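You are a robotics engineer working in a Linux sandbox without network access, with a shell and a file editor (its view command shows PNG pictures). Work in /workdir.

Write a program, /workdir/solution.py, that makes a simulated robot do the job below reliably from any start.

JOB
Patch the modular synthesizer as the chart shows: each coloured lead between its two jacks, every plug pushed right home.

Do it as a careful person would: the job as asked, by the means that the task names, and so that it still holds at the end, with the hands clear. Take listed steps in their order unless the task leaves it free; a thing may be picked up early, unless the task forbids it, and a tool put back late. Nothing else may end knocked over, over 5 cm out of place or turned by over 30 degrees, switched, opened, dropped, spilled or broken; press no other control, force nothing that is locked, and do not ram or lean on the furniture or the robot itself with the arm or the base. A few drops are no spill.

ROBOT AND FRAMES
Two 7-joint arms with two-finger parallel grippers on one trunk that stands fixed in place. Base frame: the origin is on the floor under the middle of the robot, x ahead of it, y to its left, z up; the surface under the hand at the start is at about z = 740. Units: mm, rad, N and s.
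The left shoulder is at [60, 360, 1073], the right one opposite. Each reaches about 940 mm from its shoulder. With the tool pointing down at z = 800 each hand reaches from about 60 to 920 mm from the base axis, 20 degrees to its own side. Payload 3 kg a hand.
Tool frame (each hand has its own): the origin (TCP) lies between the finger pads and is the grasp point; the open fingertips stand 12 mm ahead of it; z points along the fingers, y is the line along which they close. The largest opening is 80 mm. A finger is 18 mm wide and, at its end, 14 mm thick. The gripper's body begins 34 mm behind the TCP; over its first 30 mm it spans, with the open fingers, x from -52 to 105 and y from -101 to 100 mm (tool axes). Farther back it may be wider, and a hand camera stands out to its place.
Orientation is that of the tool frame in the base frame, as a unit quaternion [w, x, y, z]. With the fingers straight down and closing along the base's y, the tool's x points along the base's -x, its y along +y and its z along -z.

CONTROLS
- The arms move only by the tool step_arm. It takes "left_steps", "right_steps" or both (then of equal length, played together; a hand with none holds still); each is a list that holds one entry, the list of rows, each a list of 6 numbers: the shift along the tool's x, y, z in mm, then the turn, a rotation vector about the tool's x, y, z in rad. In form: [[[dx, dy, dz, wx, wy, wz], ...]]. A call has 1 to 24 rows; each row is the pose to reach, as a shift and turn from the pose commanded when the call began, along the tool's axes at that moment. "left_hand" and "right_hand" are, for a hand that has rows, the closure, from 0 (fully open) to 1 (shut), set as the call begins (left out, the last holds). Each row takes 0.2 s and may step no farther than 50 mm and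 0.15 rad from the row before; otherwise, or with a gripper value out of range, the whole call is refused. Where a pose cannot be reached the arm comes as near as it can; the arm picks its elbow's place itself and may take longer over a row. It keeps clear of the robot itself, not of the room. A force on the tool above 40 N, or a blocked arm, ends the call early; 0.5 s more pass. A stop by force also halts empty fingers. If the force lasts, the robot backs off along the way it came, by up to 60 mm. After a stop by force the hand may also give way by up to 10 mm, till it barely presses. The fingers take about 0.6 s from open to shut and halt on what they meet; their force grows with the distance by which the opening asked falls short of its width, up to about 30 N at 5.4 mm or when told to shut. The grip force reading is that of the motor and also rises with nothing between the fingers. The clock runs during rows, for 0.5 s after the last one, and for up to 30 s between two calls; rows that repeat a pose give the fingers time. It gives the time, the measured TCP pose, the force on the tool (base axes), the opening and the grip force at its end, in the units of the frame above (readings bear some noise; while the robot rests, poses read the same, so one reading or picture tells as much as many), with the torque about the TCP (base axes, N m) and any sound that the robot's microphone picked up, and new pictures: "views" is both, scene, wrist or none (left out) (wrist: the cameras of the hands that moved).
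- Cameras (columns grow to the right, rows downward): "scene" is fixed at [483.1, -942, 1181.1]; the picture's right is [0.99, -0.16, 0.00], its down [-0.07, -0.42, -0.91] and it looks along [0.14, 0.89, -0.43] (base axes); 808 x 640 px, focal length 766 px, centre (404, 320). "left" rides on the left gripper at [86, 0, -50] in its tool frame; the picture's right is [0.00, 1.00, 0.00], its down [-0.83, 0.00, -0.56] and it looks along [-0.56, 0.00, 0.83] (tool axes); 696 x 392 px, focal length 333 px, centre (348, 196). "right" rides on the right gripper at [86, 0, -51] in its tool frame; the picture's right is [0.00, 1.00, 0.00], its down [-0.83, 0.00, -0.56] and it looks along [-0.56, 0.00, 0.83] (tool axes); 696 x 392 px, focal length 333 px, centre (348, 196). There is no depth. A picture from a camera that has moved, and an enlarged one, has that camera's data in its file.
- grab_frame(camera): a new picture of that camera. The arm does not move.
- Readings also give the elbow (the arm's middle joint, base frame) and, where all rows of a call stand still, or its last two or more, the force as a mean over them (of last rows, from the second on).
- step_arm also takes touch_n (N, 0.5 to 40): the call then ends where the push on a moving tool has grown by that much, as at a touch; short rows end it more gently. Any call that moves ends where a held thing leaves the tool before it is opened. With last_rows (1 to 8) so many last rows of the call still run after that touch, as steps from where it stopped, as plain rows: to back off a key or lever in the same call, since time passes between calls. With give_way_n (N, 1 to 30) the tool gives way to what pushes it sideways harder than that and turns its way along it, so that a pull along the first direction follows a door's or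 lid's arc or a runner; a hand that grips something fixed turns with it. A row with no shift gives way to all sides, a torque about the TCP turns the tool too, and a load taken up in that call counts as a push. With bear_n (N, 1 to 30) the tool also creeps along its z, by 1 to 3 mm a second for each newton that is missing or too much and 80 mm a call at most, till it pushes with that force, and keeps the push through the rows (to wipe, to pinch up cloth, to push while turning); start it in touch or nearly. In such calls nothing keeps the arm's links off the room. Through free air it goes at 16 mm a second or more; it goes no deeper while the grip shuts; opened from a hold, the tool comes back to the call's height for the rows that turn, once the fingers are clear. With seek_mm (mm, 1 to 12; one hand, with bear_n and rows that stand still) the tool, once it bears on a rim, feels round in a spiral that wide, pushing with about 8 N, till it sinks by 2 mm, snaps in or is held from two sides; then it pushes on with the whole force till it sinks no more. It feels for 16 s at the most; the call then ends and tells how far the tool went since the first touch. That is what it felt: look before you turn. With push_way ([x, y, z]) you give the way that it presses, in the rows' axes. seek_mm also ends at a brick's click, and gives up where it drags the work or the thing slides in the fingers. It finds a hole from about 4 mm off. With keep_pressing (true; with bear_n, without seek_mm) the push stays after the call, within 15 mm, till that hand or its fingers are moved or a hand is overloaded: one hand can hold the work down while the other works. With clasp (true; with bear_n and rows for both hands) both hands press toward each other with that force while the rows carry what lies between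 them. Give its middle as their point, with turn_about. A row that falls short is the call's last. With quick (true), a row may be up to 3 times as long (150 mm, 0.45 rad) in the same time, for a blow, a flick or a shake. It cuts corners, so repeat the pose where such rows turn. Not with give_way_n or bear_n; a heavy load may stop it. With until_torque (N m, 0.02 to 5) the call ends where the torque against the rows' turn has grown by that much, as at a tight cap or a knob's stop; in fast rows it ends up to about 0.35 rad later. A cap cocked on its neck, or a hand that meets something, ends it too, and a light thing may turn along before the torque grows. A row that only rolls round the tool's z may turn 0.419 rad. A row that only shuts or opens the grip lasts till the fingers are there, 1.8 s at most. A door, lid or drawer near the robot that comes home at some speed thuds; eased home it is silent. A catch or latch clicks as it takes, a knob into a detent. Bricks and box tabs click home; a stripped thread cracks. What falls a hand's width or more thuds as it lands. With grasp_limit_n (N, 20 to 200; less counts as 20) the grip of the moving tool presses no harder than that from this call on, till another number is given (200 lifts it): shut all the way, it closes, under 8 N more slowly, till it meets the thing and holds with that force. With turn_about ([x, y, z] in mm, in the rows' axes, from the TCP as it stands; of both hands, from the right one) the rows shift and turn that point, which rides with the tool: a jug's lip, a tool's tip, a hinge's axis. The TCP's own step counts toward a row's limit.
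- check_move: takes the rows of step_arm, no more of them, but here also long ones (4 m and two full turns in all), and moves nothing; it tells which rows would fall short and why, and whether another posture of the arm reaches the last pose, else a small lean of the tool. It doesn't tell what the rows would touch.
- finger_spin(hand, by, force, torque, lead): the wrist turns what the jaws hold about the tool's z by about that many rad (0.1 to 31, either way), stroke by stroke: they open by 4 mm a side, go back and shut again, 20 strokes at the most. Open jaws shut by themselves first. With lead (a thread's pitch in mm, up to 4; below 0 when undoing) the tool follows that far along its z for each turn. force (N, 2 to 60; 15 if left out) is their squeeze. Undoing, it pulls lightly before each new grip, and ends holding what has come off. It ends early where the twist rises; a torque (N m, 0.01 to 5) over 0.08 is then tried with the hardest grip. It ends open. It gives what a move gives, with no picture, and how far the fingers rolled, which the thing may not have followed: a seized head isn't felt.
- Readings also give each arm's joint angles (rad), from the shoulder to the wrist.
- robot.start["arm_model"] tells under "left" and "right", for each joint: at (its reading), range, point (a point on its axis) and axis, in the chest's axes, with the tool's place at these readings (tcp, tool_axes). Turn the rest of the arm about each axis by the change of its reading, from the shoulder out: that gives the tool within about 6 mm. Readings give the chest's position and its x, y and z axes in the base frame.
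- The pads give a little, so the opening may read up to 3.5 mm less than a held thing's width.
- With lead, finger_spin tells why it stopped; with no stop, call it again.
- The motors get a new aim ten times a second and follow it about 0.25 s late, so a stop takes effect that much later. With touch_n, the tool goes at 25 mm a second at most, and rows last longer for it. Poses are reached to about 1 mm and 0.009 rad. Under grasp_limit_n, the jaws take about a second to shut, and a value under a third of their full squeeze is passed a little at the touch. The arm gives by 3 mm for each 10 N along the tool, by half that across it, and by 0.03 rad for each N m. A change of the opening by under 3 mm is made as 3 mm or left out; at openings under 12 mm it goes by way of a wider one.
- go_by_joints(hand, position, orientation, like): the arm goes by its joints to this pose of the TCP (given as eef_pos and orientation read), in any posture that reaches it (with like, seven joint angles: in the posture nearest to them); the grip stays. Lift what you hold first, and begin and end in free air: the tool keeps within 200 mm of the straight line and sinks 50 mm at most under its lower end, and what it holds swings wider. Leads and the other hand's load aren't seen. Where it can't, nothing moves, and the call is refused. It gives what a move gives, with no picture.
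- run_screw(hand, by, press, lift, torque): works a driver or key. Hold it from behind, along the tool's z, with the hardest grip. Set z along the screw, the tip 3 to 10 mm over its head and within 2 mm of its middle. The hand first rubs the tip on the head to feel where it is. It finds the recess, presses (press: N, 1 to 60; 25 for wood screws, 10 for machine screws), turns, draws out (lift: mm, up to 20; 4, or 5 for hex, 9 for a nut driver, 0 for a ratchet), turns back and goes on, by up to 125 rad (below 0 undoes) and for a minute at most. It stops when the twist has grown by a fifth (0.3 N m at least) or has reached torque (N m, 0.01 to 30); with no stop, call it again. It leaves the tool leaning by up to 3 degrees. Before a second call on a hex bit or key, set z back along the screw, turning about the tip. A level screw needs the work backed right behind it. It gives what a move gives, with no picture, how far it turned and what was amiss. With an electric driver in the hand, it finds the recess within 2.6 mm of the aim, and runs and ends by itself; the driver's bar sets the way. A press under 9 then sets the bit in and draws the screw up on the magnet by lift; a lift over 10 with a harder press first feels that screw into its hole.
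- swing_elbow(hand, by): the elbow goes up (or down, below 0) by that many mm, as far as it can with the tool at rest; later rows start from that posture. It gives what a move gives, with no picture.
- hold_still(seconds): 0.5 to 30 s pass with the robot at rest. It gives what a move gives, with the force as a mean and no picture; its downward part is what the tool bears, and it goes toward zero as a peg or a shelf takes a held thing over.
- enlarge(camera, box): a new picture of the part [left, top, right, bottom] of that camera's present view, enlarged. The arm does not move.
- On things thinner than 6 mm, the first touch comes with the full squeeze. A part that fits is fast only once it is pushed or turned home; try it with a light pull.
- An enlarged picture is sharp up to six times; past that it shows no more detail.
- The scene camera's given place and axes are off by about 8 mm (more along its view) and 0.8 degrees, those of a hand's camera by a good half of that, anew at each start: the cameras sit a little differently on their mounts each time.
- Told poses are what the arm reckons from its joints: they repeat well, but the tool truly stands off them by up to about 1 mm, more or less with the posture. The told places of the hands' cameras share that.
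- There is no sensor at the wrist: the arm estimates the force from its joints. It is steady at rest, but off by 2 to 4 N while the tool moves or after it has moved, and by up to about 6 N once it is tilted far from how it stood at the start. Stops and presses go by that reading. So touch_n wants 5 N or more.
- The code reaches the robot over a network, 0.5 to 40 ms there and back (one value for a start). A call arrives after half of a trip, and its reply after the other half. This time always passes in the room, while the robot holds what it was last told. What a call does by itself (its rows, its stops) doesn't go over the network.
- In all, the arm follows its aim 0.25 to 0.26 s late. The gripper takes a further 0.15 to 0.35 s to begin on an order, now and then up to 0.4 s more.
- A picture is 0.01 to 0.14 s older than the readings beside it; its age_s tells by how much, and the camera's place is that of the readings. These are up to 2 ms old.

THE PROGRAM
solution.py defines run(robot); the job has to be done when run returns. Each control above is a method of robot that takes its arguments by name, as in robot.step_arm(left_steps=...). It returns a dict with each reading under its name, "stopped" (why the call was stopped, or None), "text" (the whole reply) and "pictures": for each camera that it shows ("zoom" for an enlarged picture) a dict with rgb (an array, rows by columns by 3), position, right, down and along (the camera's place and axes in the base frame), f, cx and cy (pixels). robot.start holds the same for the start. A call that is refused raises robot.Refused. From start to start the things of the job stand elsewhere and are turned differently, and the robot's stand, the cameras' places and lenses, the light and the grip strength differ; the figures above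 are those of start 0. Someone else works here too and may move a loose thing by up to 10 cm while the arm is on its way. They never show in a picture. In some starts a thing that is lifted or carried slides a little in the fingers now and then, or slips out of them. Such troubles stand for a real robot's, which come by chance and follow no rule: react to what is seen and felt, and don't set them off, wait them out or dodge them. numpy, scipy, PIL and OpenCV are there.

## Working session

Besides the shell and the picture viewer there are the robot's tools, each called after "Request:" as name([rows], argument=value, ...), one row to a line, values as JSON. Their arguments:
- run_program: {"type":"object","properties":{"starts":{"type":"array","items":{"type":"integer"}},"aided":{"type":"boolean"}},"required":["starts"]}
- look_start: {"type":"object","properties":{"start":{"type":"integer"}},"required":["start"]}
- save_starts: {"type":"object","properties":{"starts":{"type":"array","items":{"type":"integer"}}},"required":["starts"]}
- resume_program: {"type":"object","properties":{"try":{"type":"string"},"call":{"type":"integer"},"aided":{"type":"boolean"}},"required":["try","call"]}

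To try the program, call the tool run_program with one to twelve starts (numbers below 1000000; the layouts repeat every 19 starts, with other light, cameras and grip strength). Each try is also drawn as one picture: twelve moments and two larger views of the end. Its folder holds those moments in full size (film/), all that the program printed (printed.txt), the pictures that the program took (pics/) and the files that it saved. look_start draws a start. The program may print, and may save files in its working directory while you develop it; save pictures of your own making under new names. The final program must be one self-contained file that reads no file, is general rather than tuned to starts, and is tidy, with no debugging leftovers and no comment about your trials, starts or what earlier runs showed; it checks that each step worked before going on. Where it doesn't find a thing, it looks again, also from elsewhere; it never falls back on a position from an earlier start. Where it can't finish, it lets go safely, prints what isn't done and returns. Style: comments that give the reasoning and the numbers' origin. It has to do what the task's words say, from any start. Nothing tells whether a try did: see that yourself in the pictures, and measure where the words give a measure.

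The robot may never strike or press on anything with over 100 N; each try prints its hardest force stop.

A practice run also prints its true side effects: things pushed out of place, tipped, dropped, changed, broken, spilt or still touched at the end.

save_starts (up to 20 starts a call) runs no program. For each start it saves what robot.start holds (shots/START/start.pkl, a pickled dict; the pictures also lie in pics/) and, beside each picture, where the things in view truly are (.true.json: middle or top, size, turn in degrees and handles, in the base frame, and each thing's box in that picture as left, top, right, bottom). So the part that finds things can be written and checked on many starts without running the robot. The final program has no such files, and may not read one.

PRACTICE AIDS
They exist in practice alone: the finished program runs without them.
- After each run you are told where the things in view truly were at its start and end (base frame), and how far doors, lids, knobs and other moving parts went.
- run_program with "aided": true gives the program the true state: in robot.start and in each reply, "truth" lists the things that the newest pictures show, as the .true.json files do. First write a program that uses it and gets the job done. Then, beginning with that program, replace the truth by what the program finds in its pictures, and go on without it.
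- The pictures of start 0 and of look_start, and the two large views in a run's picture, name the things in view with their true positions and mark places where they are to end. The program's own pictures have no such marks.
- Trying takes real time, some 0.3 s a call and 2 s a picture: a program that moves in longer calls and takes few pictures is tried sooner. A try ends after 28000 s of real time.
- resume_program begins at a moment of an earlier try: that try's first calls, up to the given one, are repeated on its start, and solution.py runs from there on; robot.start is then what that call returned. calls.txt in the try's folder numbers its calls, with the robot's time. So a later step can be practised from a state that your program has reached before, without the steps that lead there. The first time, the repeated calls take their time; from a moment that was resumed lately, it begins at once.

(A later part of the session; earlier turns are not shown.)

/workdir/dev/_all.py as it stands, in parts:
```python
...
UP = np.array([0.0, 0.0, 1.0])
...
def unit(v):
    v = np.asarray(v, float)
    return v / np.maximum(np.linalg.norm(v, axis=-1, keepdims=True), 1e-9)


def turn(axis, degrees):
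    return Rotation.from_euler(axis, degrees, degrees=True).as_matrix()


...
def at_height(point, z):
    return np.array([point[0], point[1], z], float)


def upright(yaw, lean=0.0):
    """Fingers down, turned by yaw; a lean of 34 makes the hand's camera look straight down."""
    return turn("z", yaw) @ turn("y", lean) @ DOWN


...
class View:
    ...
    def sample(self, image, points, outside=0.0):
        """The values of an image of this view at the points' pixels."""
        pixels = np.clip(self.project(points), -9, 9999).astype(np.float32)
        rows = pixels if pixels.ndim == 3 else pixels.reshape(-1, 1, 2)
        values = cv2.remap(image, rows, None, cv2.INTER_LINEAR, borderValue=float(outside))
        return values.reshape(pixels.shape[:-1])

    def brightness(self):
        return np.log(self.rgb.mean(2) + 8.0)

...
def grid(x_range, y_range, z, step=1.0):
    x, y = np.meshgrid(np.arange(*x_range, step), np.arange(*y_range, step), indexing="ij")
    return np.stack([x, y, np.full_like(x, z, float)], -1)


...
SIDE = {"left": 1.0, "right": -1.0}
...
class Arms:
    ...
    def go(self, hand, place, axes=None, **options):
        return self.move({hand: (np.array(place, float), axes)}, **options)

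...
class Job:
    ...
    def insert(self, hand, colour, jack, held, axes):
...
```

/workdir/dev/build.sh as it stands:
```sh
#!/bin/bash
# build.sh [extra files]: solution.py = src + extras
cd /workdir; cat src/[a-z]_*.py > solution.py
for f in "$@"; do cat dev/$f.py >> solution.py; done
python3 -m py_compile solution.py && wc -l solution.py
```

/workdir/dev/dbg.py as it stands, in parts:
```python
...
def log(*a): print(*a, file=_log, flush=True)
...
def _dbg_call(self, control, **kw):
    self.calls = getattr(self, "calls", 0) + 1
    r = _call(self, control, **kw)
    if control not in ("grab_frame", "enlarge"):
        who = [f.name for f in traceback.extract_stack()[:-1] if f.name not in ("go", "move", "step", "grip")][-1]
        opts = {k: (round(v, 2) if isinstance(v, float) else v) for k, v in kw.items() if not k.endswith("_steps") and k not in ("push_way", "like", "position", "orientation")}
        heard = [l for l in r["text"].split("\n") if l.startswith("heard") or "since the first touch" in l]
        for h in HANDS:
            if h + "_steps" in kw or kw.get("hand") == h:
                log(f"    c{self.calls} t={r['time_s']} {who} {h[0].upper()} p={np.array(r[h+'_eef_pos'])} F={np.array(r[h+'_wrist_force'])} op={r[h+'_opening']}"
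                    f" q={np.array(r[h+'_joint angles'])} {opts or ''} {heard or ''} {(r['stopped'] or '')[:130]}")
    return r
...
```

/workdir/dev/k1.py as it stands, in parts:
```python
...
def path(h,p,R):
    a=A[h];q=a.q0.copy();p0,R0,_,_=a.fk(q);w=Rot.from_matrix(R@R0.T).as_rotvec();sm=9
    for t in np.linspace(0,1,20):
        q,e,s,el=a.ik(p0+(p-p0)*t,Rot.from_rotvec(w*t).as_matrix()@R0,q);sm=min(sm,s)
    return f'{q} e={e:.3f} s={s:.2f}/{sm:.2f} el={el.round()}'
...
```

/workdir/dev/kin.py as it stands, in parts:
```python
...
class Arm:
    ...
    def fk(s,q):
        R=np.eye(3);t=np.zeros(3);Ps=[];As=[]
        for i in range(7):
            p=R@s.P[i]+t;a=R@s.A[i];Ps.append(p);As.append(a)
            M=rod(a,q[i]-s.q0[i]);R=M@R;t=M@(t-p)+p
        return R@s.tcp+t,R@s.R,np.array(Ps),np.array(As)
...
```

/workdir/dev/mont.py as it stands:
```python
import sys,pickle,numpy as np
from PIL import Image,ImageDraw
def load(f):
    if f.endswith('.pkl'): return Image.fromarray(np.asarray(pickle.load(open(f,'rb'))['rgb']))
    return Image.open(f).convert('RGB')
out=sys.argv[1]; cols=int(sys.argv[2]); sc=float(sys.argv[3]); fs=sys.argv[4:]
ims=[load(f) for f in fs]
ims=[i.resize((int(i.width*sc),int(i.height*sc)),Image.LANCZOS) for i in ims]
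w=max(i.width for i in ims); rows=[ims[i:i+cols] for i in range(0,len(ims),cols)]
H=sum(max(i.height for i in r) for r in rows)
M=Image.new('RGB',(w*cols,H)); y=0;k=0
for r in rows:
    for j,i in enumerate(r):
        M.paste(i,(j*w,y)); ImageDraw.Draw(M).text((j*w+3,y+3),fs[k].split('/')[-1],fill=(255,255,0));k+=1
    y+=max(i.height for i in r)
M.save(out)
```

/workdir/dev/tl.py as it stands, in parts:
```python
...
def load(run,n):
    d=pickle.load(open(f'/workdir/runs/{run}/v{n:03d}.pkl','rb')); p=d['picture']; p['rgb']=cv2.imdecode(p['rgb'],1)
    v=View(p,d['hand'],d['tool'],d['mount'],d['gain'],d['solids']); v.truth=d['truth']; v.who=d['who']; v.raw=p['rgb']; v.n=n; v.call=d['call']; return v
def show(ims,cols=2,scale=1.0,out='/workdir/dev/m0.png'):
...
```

View /workdir/dev/m0.png

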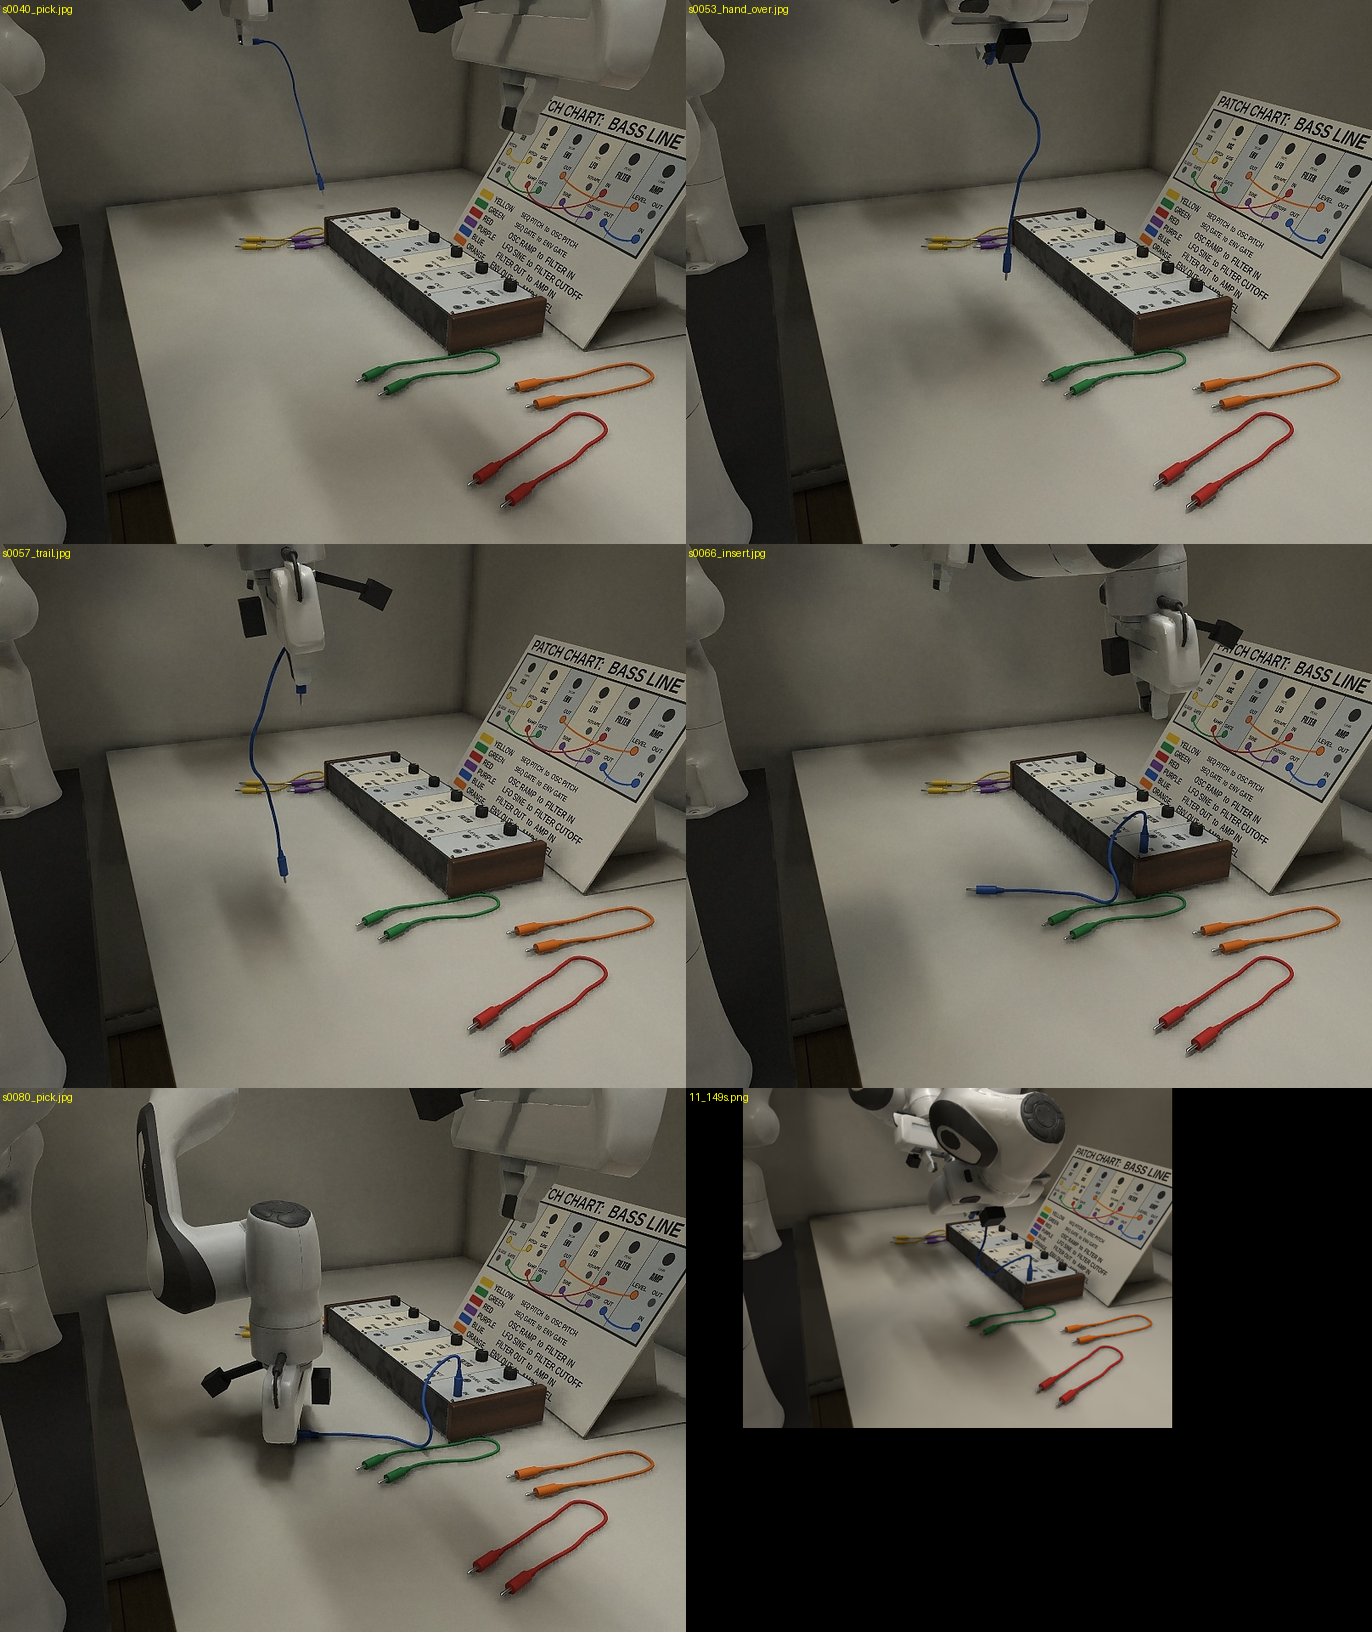

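View /workdir/dev/m1.png

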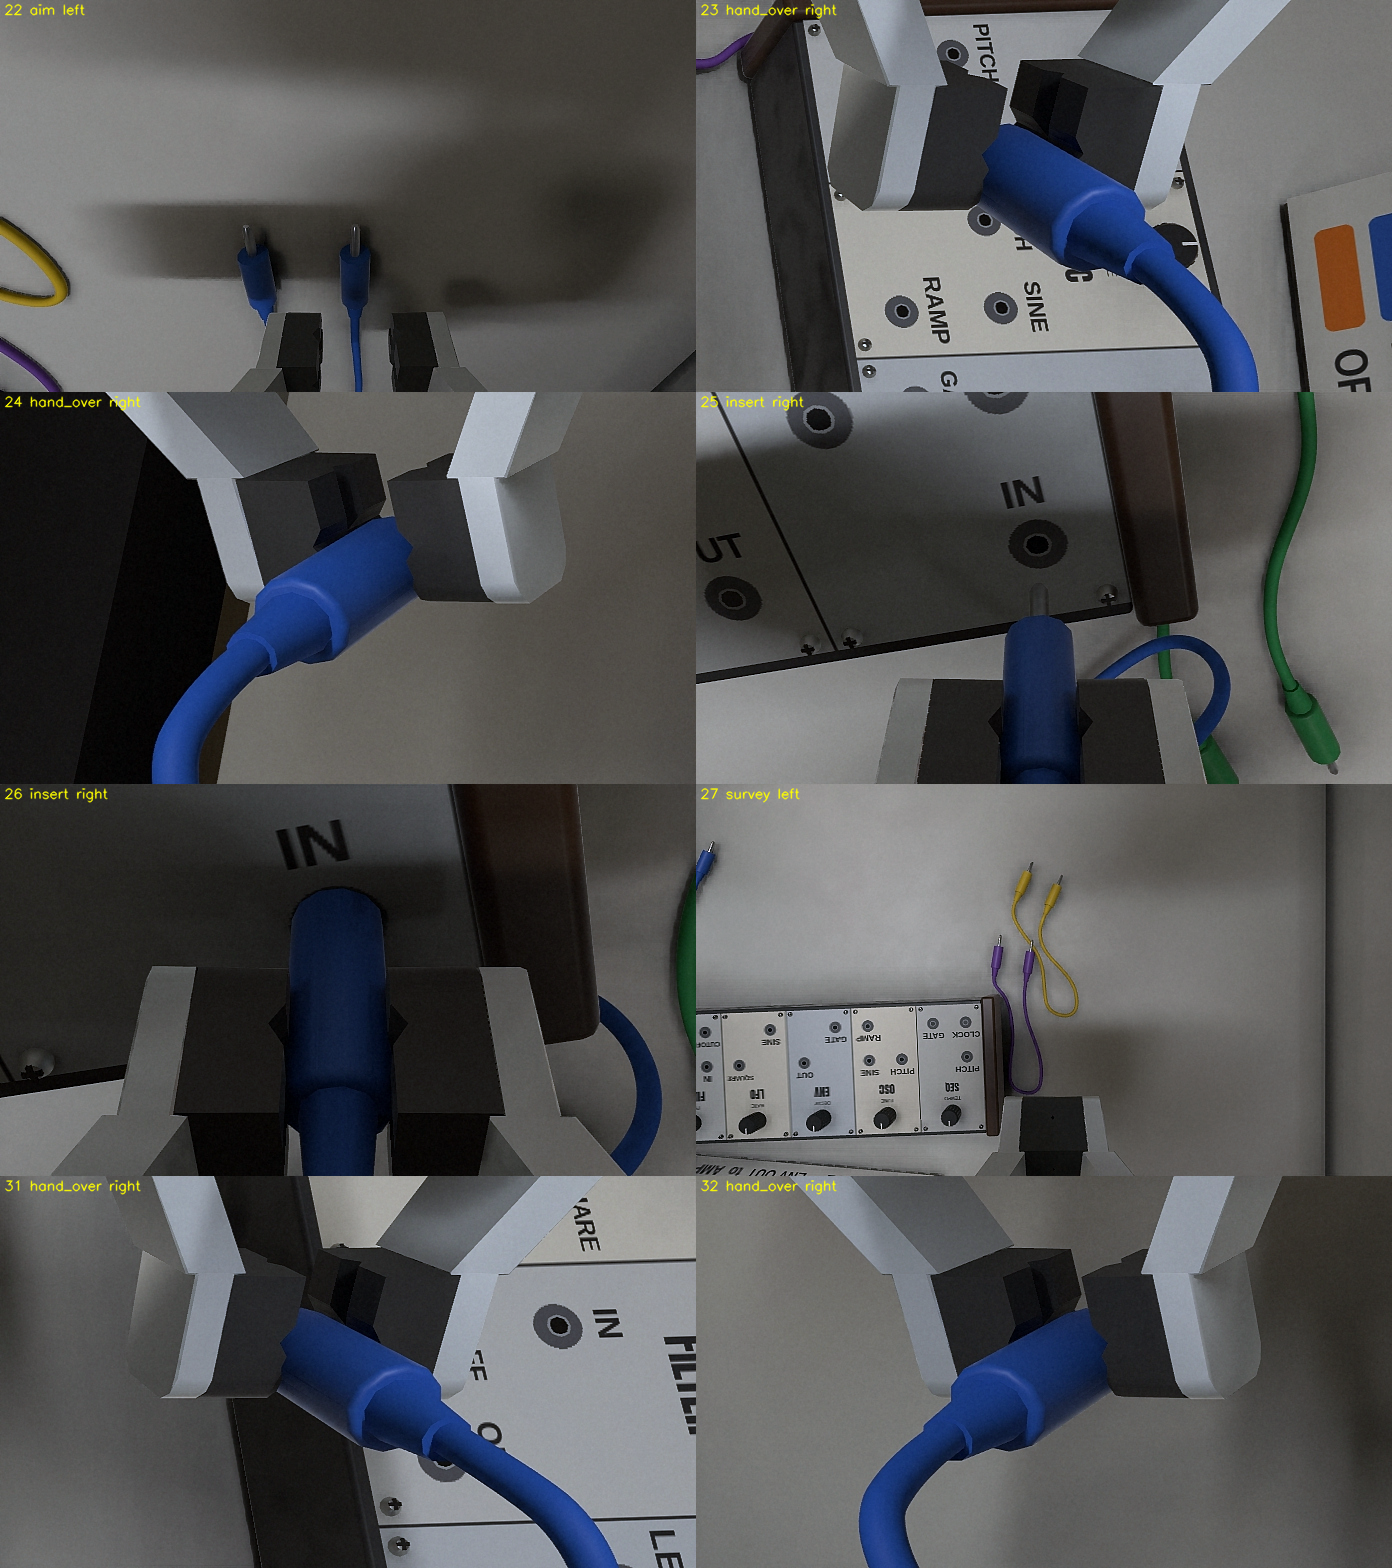

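```bash
cd /workdir/dev; python3 - <<'E'
from kin import *
A=Arm('left')
for q in ([-0.3,1.,1.1,2.1,-0.7,0.1,-0.5],[-0.5,1.,1.2,2.2,-0.7,0.1,-0.6],[-0.9,0.8,1.5,2.4,-0.4,0.4,-0.4],[0.1,-0.2,0.4,2.3,1.2,0.8,-1.8],[-0.6,0.1,0.4,2.4,0,0.7,0]):
    x,R,P,_=A.fk(np.array(q)); print(x,'elbow',P[3],'wrist',P[5])
E
tail -5 ../runs/011_start3/calls.txt | cut -c1-400; python3 mont.py m0.png 1 1 ../runs/011_start3/film.png
```

```text
[ 481.65 -152.06  920.54] elbow [ 355.11  374.34 1212.26] wrist [ 442.16   53.21 1003.57]
[ 500.75 -102.29  948.77] elbow [ 344.43  427.78 1218.59] wrist [ 448.93  103.59 1023.05]
[476.34  -5.9  991.27] elbow [ 267.92  489.65 1288.98] wrist [ 426.54  175.69 1114.27]
[ 508.64   21.72 1129.43] elbow [  68.42  326.83 1397.83] wrist [ 400.14  160.02 1269.81]
[537.9  451.52 913.1 ] elbow [ 166.6   393.97 1379.87] wrist [ 460.44  443.97 1124.11]
91 142.5 s step_arm
92 144.0 s step_arm
93 146.6 s step_arm
94 147.5 s step_arm
95 148.6 s step_arm
```

View /workdir/runs/011_start3/film.png

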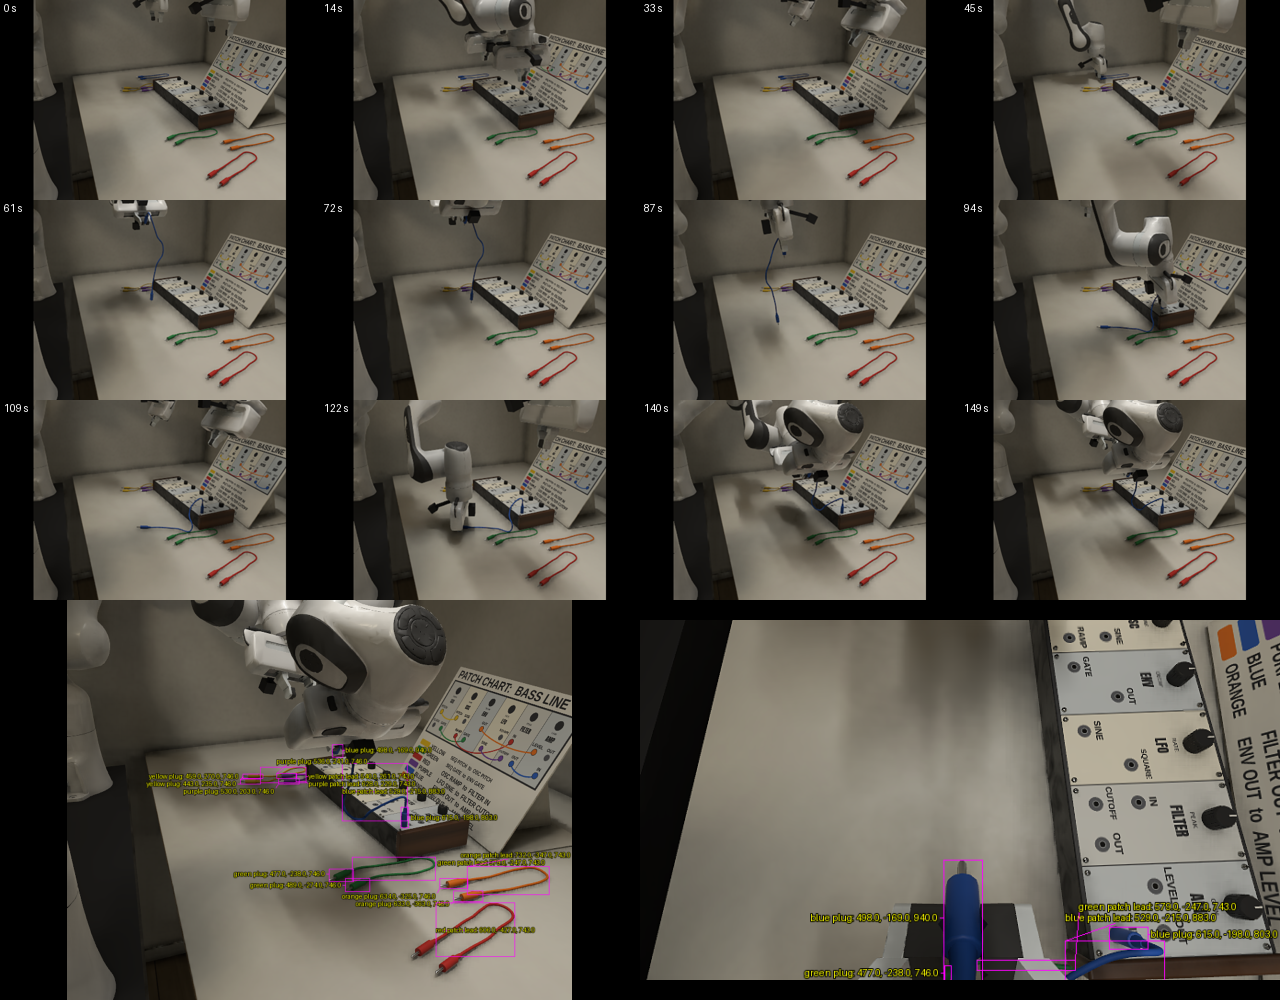

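```bash
cd /workdir/dev; python3 - <<'E'
import pickle,numpy as np,cv2,json,glob
ims=[]
for s in range(19):
    st=pickle.load(open(f'/workdir/shots/{s}/start.pkl','rb')); p=st['pictures']['scene']
    g=np.asarray(p['rgb']).astype(float).mean(2); A=np.array([p[k] for k in('right','down','along')]).T
    x=np.arange(380,520,4.);y=np.arange(430,800,2.)
    P=np.stack(list(np.meshgrid(x,y))+[np.full((len(y),len(x)),740.)],-1); L=(P-p['position'])@A
    u=(np.array([p['cx'],p['cy']])+p['f']*L[...,:2]/L[...,2:]).astype(np.float32)
    I=cv2.remap(g.astype(np.float32),u,None,cv2.INTER_LINEAR).mean(1); e=y[(I[:-8]-I[8:]).argmax()+4]
    d=json.load(open(glob.glob(f'/workdir/shots/{s}/**/*scene*.true.json',recursive=True)[0])); L=d if isinstance(d,list) else d.get('things',d)
    print(s,'wall',e,'max plug y',max(t['centre'][1] for t in L if 'plug' in t['name']),'cam',np.round(p['position']))
E
python3 - <<'E'
import sys; sys.path.insert(0,'/workdir/dev')
from tl import *
ims=[]
for s in range(12):
    v=load(f'009_start{s}',4); P=grid((400,700),(450,750),740,1.0); I=v.sample(v.brightness(),P); 
    e=[450+np.argmin(I[a:a+60].mean(0)[:280][30:])+30 for a in (0,120,240)]
    print(s,e); ims.append(v)
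show(ims,4,0.5)
E
```

```text
0 wall 574.0 max plug y 323.0 cam [ 483. -942. 1181.]
1 wall 670.0 max plug y 484.0 cam [ 311. -896. 1120.]
2 wall 572.0 max plug y 436.0 cam [ 321. -781. 1400.]
3 wall 584.0 max plug y 418.0 cam [ 189. -890. 1186.]
4 wall 612.0 max plug y 453.0 cam [ 599. -828. 1236.]
5 wall 544.0 max plug y 413.0 cam [ 442.  209. 1848.]
6 wall 574.0 max plug y 322.0 cam [  79. -761. 1081.]
7 wall 442.0 max plug y 479.0 cam [  10. -754. 1099.]
8 wall 554.0 max plug y 328.0 cam [  28. -797. 1282.]
9 wall 636.0 max plug y 457.0 cam [ 362.  290. 1797.]
10 wall 632.0 max plug y 472.0 cam [ 522. -945. 1112.]
11 wall 484.0 max plug y 378.0 cam [ 278. -806. 1167.]
12 wall 442.0 max plug y 307.0 cam [  24. -706. 1060.]
13 wall 606.0 max plug y 480.0 cam [ 208. -814. 1152.]
14 wall 524.0 max plug y 297.0 cam [  63. -734. 1389.]
15 wall 602.0 max plug y 464.0 cam [ 578. -802. 1284.]
16 wall 534.0 max plug y 401.0 cam [  122. -1134.  1590.]
17 wall 584.0 max plug y 373.0 cam [-118. -976. 1543.]
18 wall 626.0 max plug y 438.0 cam [  12. -781. 1180.]
0 [np.int64(713), np.int64(713), np.int64(713)]
1 [np.int64(719), np.int64(719), np.int64(720)]
2 [np.int64(719), np.int64(720), np.int64(720)]
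3 [np.int64(716), np.int64(716), np.int64(717)]
4 [np.int64(719), np.int64(719), np.int64(720)]
5 [np.int64(721), np.int64(721), np.int64(721)]
6 [np.int64(718), np.int64(718), np.int64(718)]
7 [np.int64(717), np.int64(718), np.int64(719)]
8 [np.int64(719), np.int64(720), np.int64(721)]
9 [np.int64(715), np.int64(716), np.int64(716)]
10 [np.int64(720), np.int64(721), np.int64(721)]
11 [np.int64(719), np.int64(719), np.int64(720)]
```

View /workdir/dev/m0.png

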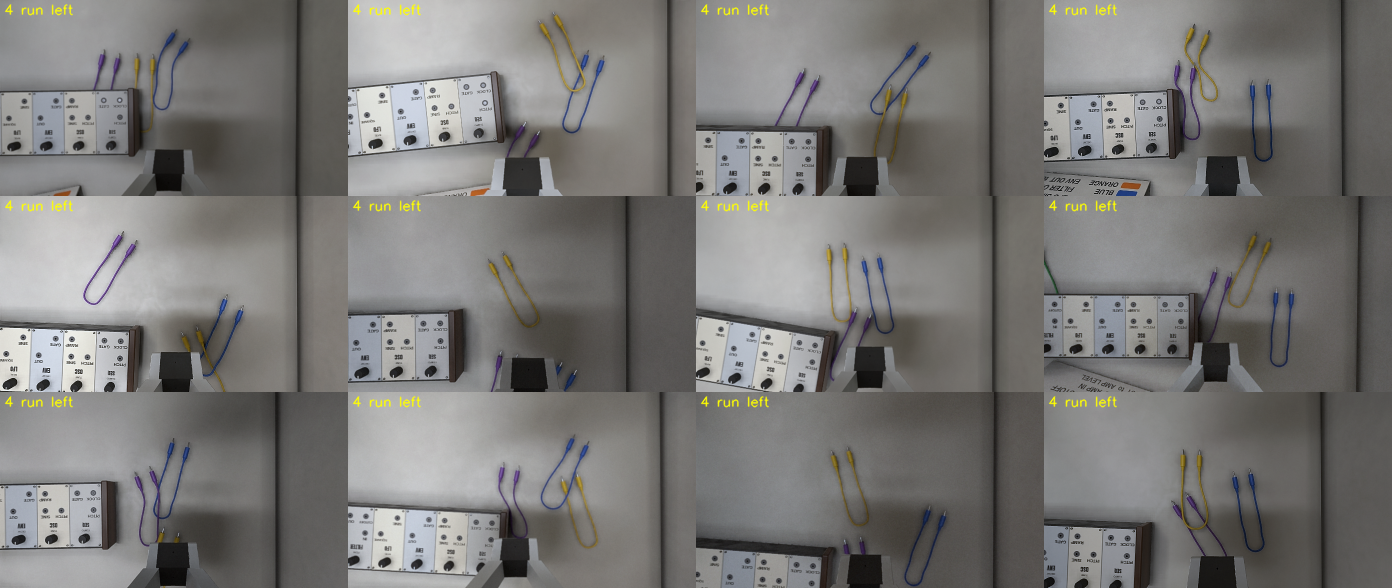

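```bash
cd /workdir; python3 - <<'E'
s=open('dev/dbg.py').read()
s=s.replace("""f" q={np.array(r[h+'_joint angles'])} {opts""","""f" q={np.array(r[h+'_joint angles'])} ey={r[h+'_elbow'][1]:.0f} {opts""")
open('dev/dbg.py','w').write(s)
E
cat > dev/x3.py <<'E'
def _run(robot):
    J=Job(robot); A=J.arms; h="left"
    def frames(giver,H):
        out=SIDE[giver]*np.cross(UP,unit(at_height(H,0)))
        s,c=np.sin(np.radians(40)),np.cos(np.radians(40)); way,n=out*s-UP*c,out*c+UP*s
        return np.stack([way,np.cross(way,n),-n],1),np.stack([n,np.cross(way,n),way],1)@turn('y',10),way,n
    def t(f,*a,**k):
        try: return f(*a,**k)
        except Exception as e: log("ERR",e)
    A.go("right",(520,-420,1080),upright(0,10))
    home=(np.array([480,330,1100.]),upright(0,10))
    t(A.unwind,h,*home)
    for H in ([500,-160,935],[460,100,935],[620,-100,935]):
        H=np.array(H,float); offer,take,way,n=frames("left",H); log("GIVER",H)
        t(A.go,h,H+[-80,0,-30],upright(0))
        t(A.go,h,H,offer)
        r=t(A.call,"swing_elbow",hand=h,by=150); log(r and r["text"][-200:])
        t(A.go,h,H+50*n+25*way)
        t(A.unwind,h,*home)
    for H in ([480,200,935],[600,-80,935]):
        H=np.array(H,float); offer,take,way,n=frames("right",H); log("INSERTER",H)
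        for side in (-100,100): t(A.go,h,H+take@[0,side*np.sign(take[0,1]),-125],take)
        t(A.go,h,H-24*way)
        r=t(A.call,"swing_elbow",hand=h,by=150)
        t(A.go,h,H+[110,0,-30],upright(50,10))
        t(A.unwind,h,*home)
    for y in (500,560,620):
        log("wall test",y); r=t(A.call,"check_move",left_steps=[[[0,y-330,0,0,0,0]]]); log(r and r["text"][-300:])
    t(A.unwind,h,np.array([480,640,1100.]),upright(0,10)) if False else None
E
dev/build.sh dbg x3
```

```text
1393 solution.py
```

Request:
run_program(starts=[1])

```text
start 1: the program ran to its end; ended at 74 s after 32 calls; force stops 0; side effects: none; picture: runs/012_start1/film.png
truly, at the start (base frame, mm): blue patch lead middle [611.0, 434.0, 743.0]; blue plug middle [524.0, 484.0, 746.0], turned 71.0 degrees; blue plug middle [511.0, 448.0, 746.0], turned 71.0 degrees; yellow patch lead middle [519.0, 409.0, 745.0]; yellow plug middle [420.0, 386.0, 746.0], turned 120.0 degrees; yellow plug middle [439.0, 353.0, 746.0], turned 120.0 degrees; purple patch lead middle [773.0, 281.0, 743.0]; purple plug middle [693.0, 332.0, 746.0], turned 58.0 degrees; purple plug middle [673.0, 300.0, 746.0], turned 58.0 degrees; green patch lead middle [525.0, -234.0, 743.0]; green plug middle [451.0, -167.0, 746.0], turned 59.0 degrees; green plug middle [432.0, -199.0, 746.0], turned 59.0 degrees; orange patch lead middle [759.0, -291.0, 743.0]; orange plug middle [662.0, -267.0, 746.0], turned 87.0 degrees; orange plug middle [660.0, -305.0, 746.0], turned 87.0 degrees; red patch lead middle [727.0, -409.0, 743.0]
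truly, at the end (base frame, mm): blue patch lead middle [611.0, 434.0, 743.0]; blue plug middle [524.0, 484.0, 746.0], turned 71.0 degrees; blue plug middle [511.0, 448.0, 746.0], turned 71.0 degrees; yellow patch lead middle [519.0, 409.0, 745.0]; yellow plug middle [420.0, 386.0, 746.0], turned 120.0 degrees; yellow plug middle [439.0, 353.0, 746.0], turned 120.0 degrees; purple patch lead middle [773.0, 281.0, 743.0]; purple plug middle [693.0, 332.0, 746.0], turned 58.0 degrees; purple plug middle [673.0, 300.0, 746.0], turned 58.0 degrees; green patch lead middle [525.0, -234.0, 743.0]; green plug middle [451.0, -167.0, 746.0], turned 59.0 degrees; green plug middle [432.0, -199.0, 746.0], turned 59.0 degrees; orange patch lead middle [759.0, -291.0, 743.0]; orange plug middle [662.0, -267.0, 746.0], turned 87.0 degrees; orange plug middle [660.0, -305.0, 746.0], turned 87.0 degrees; red patch lead middle [727.0, -409.0, 743.0]
seated 0
```

```bash
cd /workdir; cut -c1-230 runs/012_start1/log.txt
```

```text
    v000 left __init__ f=333
    v001 right __init__ f=333
    c1 t=2.2 _run R p=[ 519.1 -420.5 1079.8] F=[0.1 2.6 0.9] op=80.0 q=[ 0.  -0.2 -0.1  2.2 -0.   1.3 -0.1] ey=-370   
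    c2 t=3.3 unwind L p=[ 480.2  329.9 1100. ] F=[ 0.8  0.7 -0.3] op=80.0 q=[ 0.1 -0.3  0.   2.3  0.   1.3  0.1] ey=360 {'hand': 'left'}  
GIVER [ 500. -160.  935.]
    c3 t=7.0 t L p=[ 419.5 -159.4  903.1] F=[ 0.5 -1.1  0.4] op=80.0 q=[ 0.6  0.5  0.4  1.9 -0.2  0.8  1.1] ey=212   
    c4 t=11.3 t L p=[ 499.7 -159.1  935.2] F=[-0.3  1.4 -0.3] op=80.0 q=[-0.3  1.1  1.2  2.  -0.3  0.4 -1.2] ey=379   
    c5 t=13.6 t L p=[ 499.8 -160.1  936. ] F=[ 0.5  1.6 -0.8] op=80.0 q=[ 0.4  0.5  0.4  1.9  1.1  0.7 -2. ] ey=248 {'hand': 'left', 'by': 150}  
les: [0.014, -0.155, -0.129, 2.19, -0.04, 1.281, -0.098]
right_elbow: [92.1, -369.9, 1398.0]
chest position: [-0.0, -0.1, 1073.0]
chest axes: [[1.0, 0.0, 0.0], [0.0, 1.0, 0.0001], [0.0, -0.0001, 1.0]]
    c6 t=14.9 t L p=[ 516.7 -107.7  947.9] F=[-0.1  2.2 -1.6] op=80.0 q=[ 0.3  0.4  0.4  2.   1.1  0.8 -2.1] ey=271   
    c7 t=18.5 unwind L p=[ 479.7  330.  1099.9] F=[ 0.  -0.1 -0.1] op=80.0 q=[ 0.  -0.3  0.   2.3  0.   1.3  0.1] ey=358 {'hand': 'left'}  
GIVER [460. 100. 935.]
    c8 t=21.0 t L p=[379.9 100.2 905.1] F=[-0.9  1.2 -0.2] op=80.0 q=[ 0.3 -0.1  0.4  2.7  0.1  0.6  0.6] ey=316   
    c9 t=24.5 t L p=[459.7 100.2 935.3] F=[ 0.6  2.1 -0.4] op=80.0 q=[ 0.5 -0.   0.   2.6  1.7  0.6 -2.4] ey=328   
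    c10 t=25.4 t L p=[459.7 100.  935.3] F=[ 0.5  2.1 -0.3] op=80.0 q=[ 0.5 -0.   0.   2.6  1.7  0.6 -2.4] ey=328 {'hand': 'left', 'by': 150}  
int angles: [0.014, -0.157, -0.129, 2.19, -0.04, 1.281, -0.098]
right_elbow: [92.1, -369.9, 1398.0]
chest position: [-0.0, -0.0, 1073.0]
chest axes: [[1.0, 0.0, 0.0], [0.0, 1.0, 0.0], [0.0, 0.0, 1.0]]
    c11 t=26.7 t L p=[449.2 154.  947.9] F=[-0.3  0.  -0.2] op=80.0 q=[ 0.4 -0.2 -0.   2.7  1.5  0.7 -2.3] ey=352   
    c12 t=30.6 unwind L p=[ 480.2  329.6 1099.5] F=[0.7 0.  0.2] op=80.0 q=[ 0.  -0.3  0.   2.3  0.   1.3  0.1] ey=359 {'hand': 'left'}  
GIVER [ 620. -100.  935.]
    c13 t=33.9 t L p=[ 537.7 -100.8  906.4] F=[ 0.2 -0.1  0.5] op=80.0 q=[ 0.5  0.6  0.3  1.7 -0.2  0.9  0.9] ey=226   
    c14 t=38.0 t L p=[620.2 -98.7 935.1] F=[0.  2.7 0. ] op=80.0 q=[-0.3  1.1  1.1  1.8 -0.1  0.5 -1.3] ey=388   
    c15 t=40.0 t L p=[620.1 -99.  935.3] F=[-0.1  1.6 -1.2] op=80.0 q=[ 0.3  0.6  0.4  1.7  1.   0.7 -1.9] ey=267 {'hand': 'left', 'by': 150}  
int angles: [0.014, -0.157, -0.129, 2.19, -0.04, 1.281, -0.098]
right_elbow: [92.1, -369.9, 1398.0]
chest position: [-0.0, -0.0, 1073.0]
chest axes: [[1.0, 0.0, 0.0], [0.0, 1.0, 0.0], [0.0, 0.0, 1.0]]
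    c16 t=41.3 t L p=[628.3 -46.2 947.5] F=[ 0.4  2.  -0.8] op=80.0 q=[ 0.2  0.6  0.4  1.8  1.   0.8 -2. ] ey=291   
    c17 t=44.7 unwind L p=[ 479.8  330.  1099.4] F=[-1.2  0.4  0.6] op=80.0 q=[ 0.  -0.3  0.   2.3  0.   1.3  0. ] ey=358 {'hand': 'left'}  
INSERTER [480. 200. 935.]
    c18 t=49.4 t L p=[ 358.4  253.6 1020.2] F=[0.4 1.8 1.5] op=80.0 q=[-0.9 -1.3  0.9  3.   1.6  1.8  1. ] ey=85   
    c19 t=51.4 t L p=[ 535.6  326.8 1015.8] F=[ 1.   1.8 -0.8] op=80.0 q=[-1.7 -0.8  1.3  2.5  1.6  1.7  0.9] ey=152   
    c20 t=53.1 t L p=[474.1 214.5 952.6] F=[0.7 1.1 0.5] op=80.0 q=[-1.2 -0.9  1.3  2.7  1.9  1.5  1. ] ey=104   
    c21 t=54.8 t L p=[474.  214.4 952.1] F=[0.8 2.1 0.2] op=80.0 q=[-0.7 -0.3  0.9  2.7  1.6  0.9  0.8] ey=289 {'hand': 'left', 'by': 150}  
    c22 t=57.9 t L p=[590.2 200.  905.3] F=[0.  1.1 0. ] op=80.0 q=[-0.5  0.4  0.7  2.1 -0.1  0.8  1.2] ey=387   
    c23 t=60.2 unwind L p=[ 479.7  329.6 1100.8] F=[0.1 0.7 0.8] op=80.0 q=[ 0.  -0.3  0.   2.3  0.   1.3  0.1] ey=359 {'hand': 'left'}  
INSERTER [600. -80. 935.]
    c24 t=63.9 t L p=[ 515.2   28.7 1014.4] F=[1.  2.  0.5] op=80.0 q=[0.2 0.1 0.2 2.3 1.2 0.9 1.1] ey=319   
    c25 t=65.8 t L p=[ 711.6    1.9 1015.9] F=[ 1.2  1.4 -0.1] op=80.0 q=[0.2 0.6 0.2 1.5 0.9 1.  1.3] ey=294   
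    c26 t=67.5 t L p=[602.  -64.8 953.7] F=[0.6 1.4 0.4] op=80.0 q=[0.3 0.5 0.3 1.8 1.1 0.8 1.1] ey=274   
    c27 t=68.3 t L p=[602.  -64.8 953.7] F=[0.8 1.2 0.5] op=80.0 q=[0.3 0.5 0.3 1.8 1.1 0.8 1.2] ey=274 {'hand': 'left', 'by': 150}  
    c28 t=70.8 t L p=[709.7 -80.1 904.9] F=[-0.3  0.1  0.3] op=80.0 q=[ 0.6  1.  -0.   0.9  0.2  1.3  1.4] ey=192   
    c29 t=74.0 unwind L p=[ 479.8  329.8 1099.9] F=[ 0.5 -0.3  0.5] op=80.0 q=[ 0.1 -0.3  0.   2.3  0.   1.3  0.1] ey=360 {'hand': 'left'}  
wall test 500
ERR 'time_s'
None
wall test 560
ERR 'time_s'
None
wall test 620
ERR 'time_s'
None
END seated [] real 53 s
```

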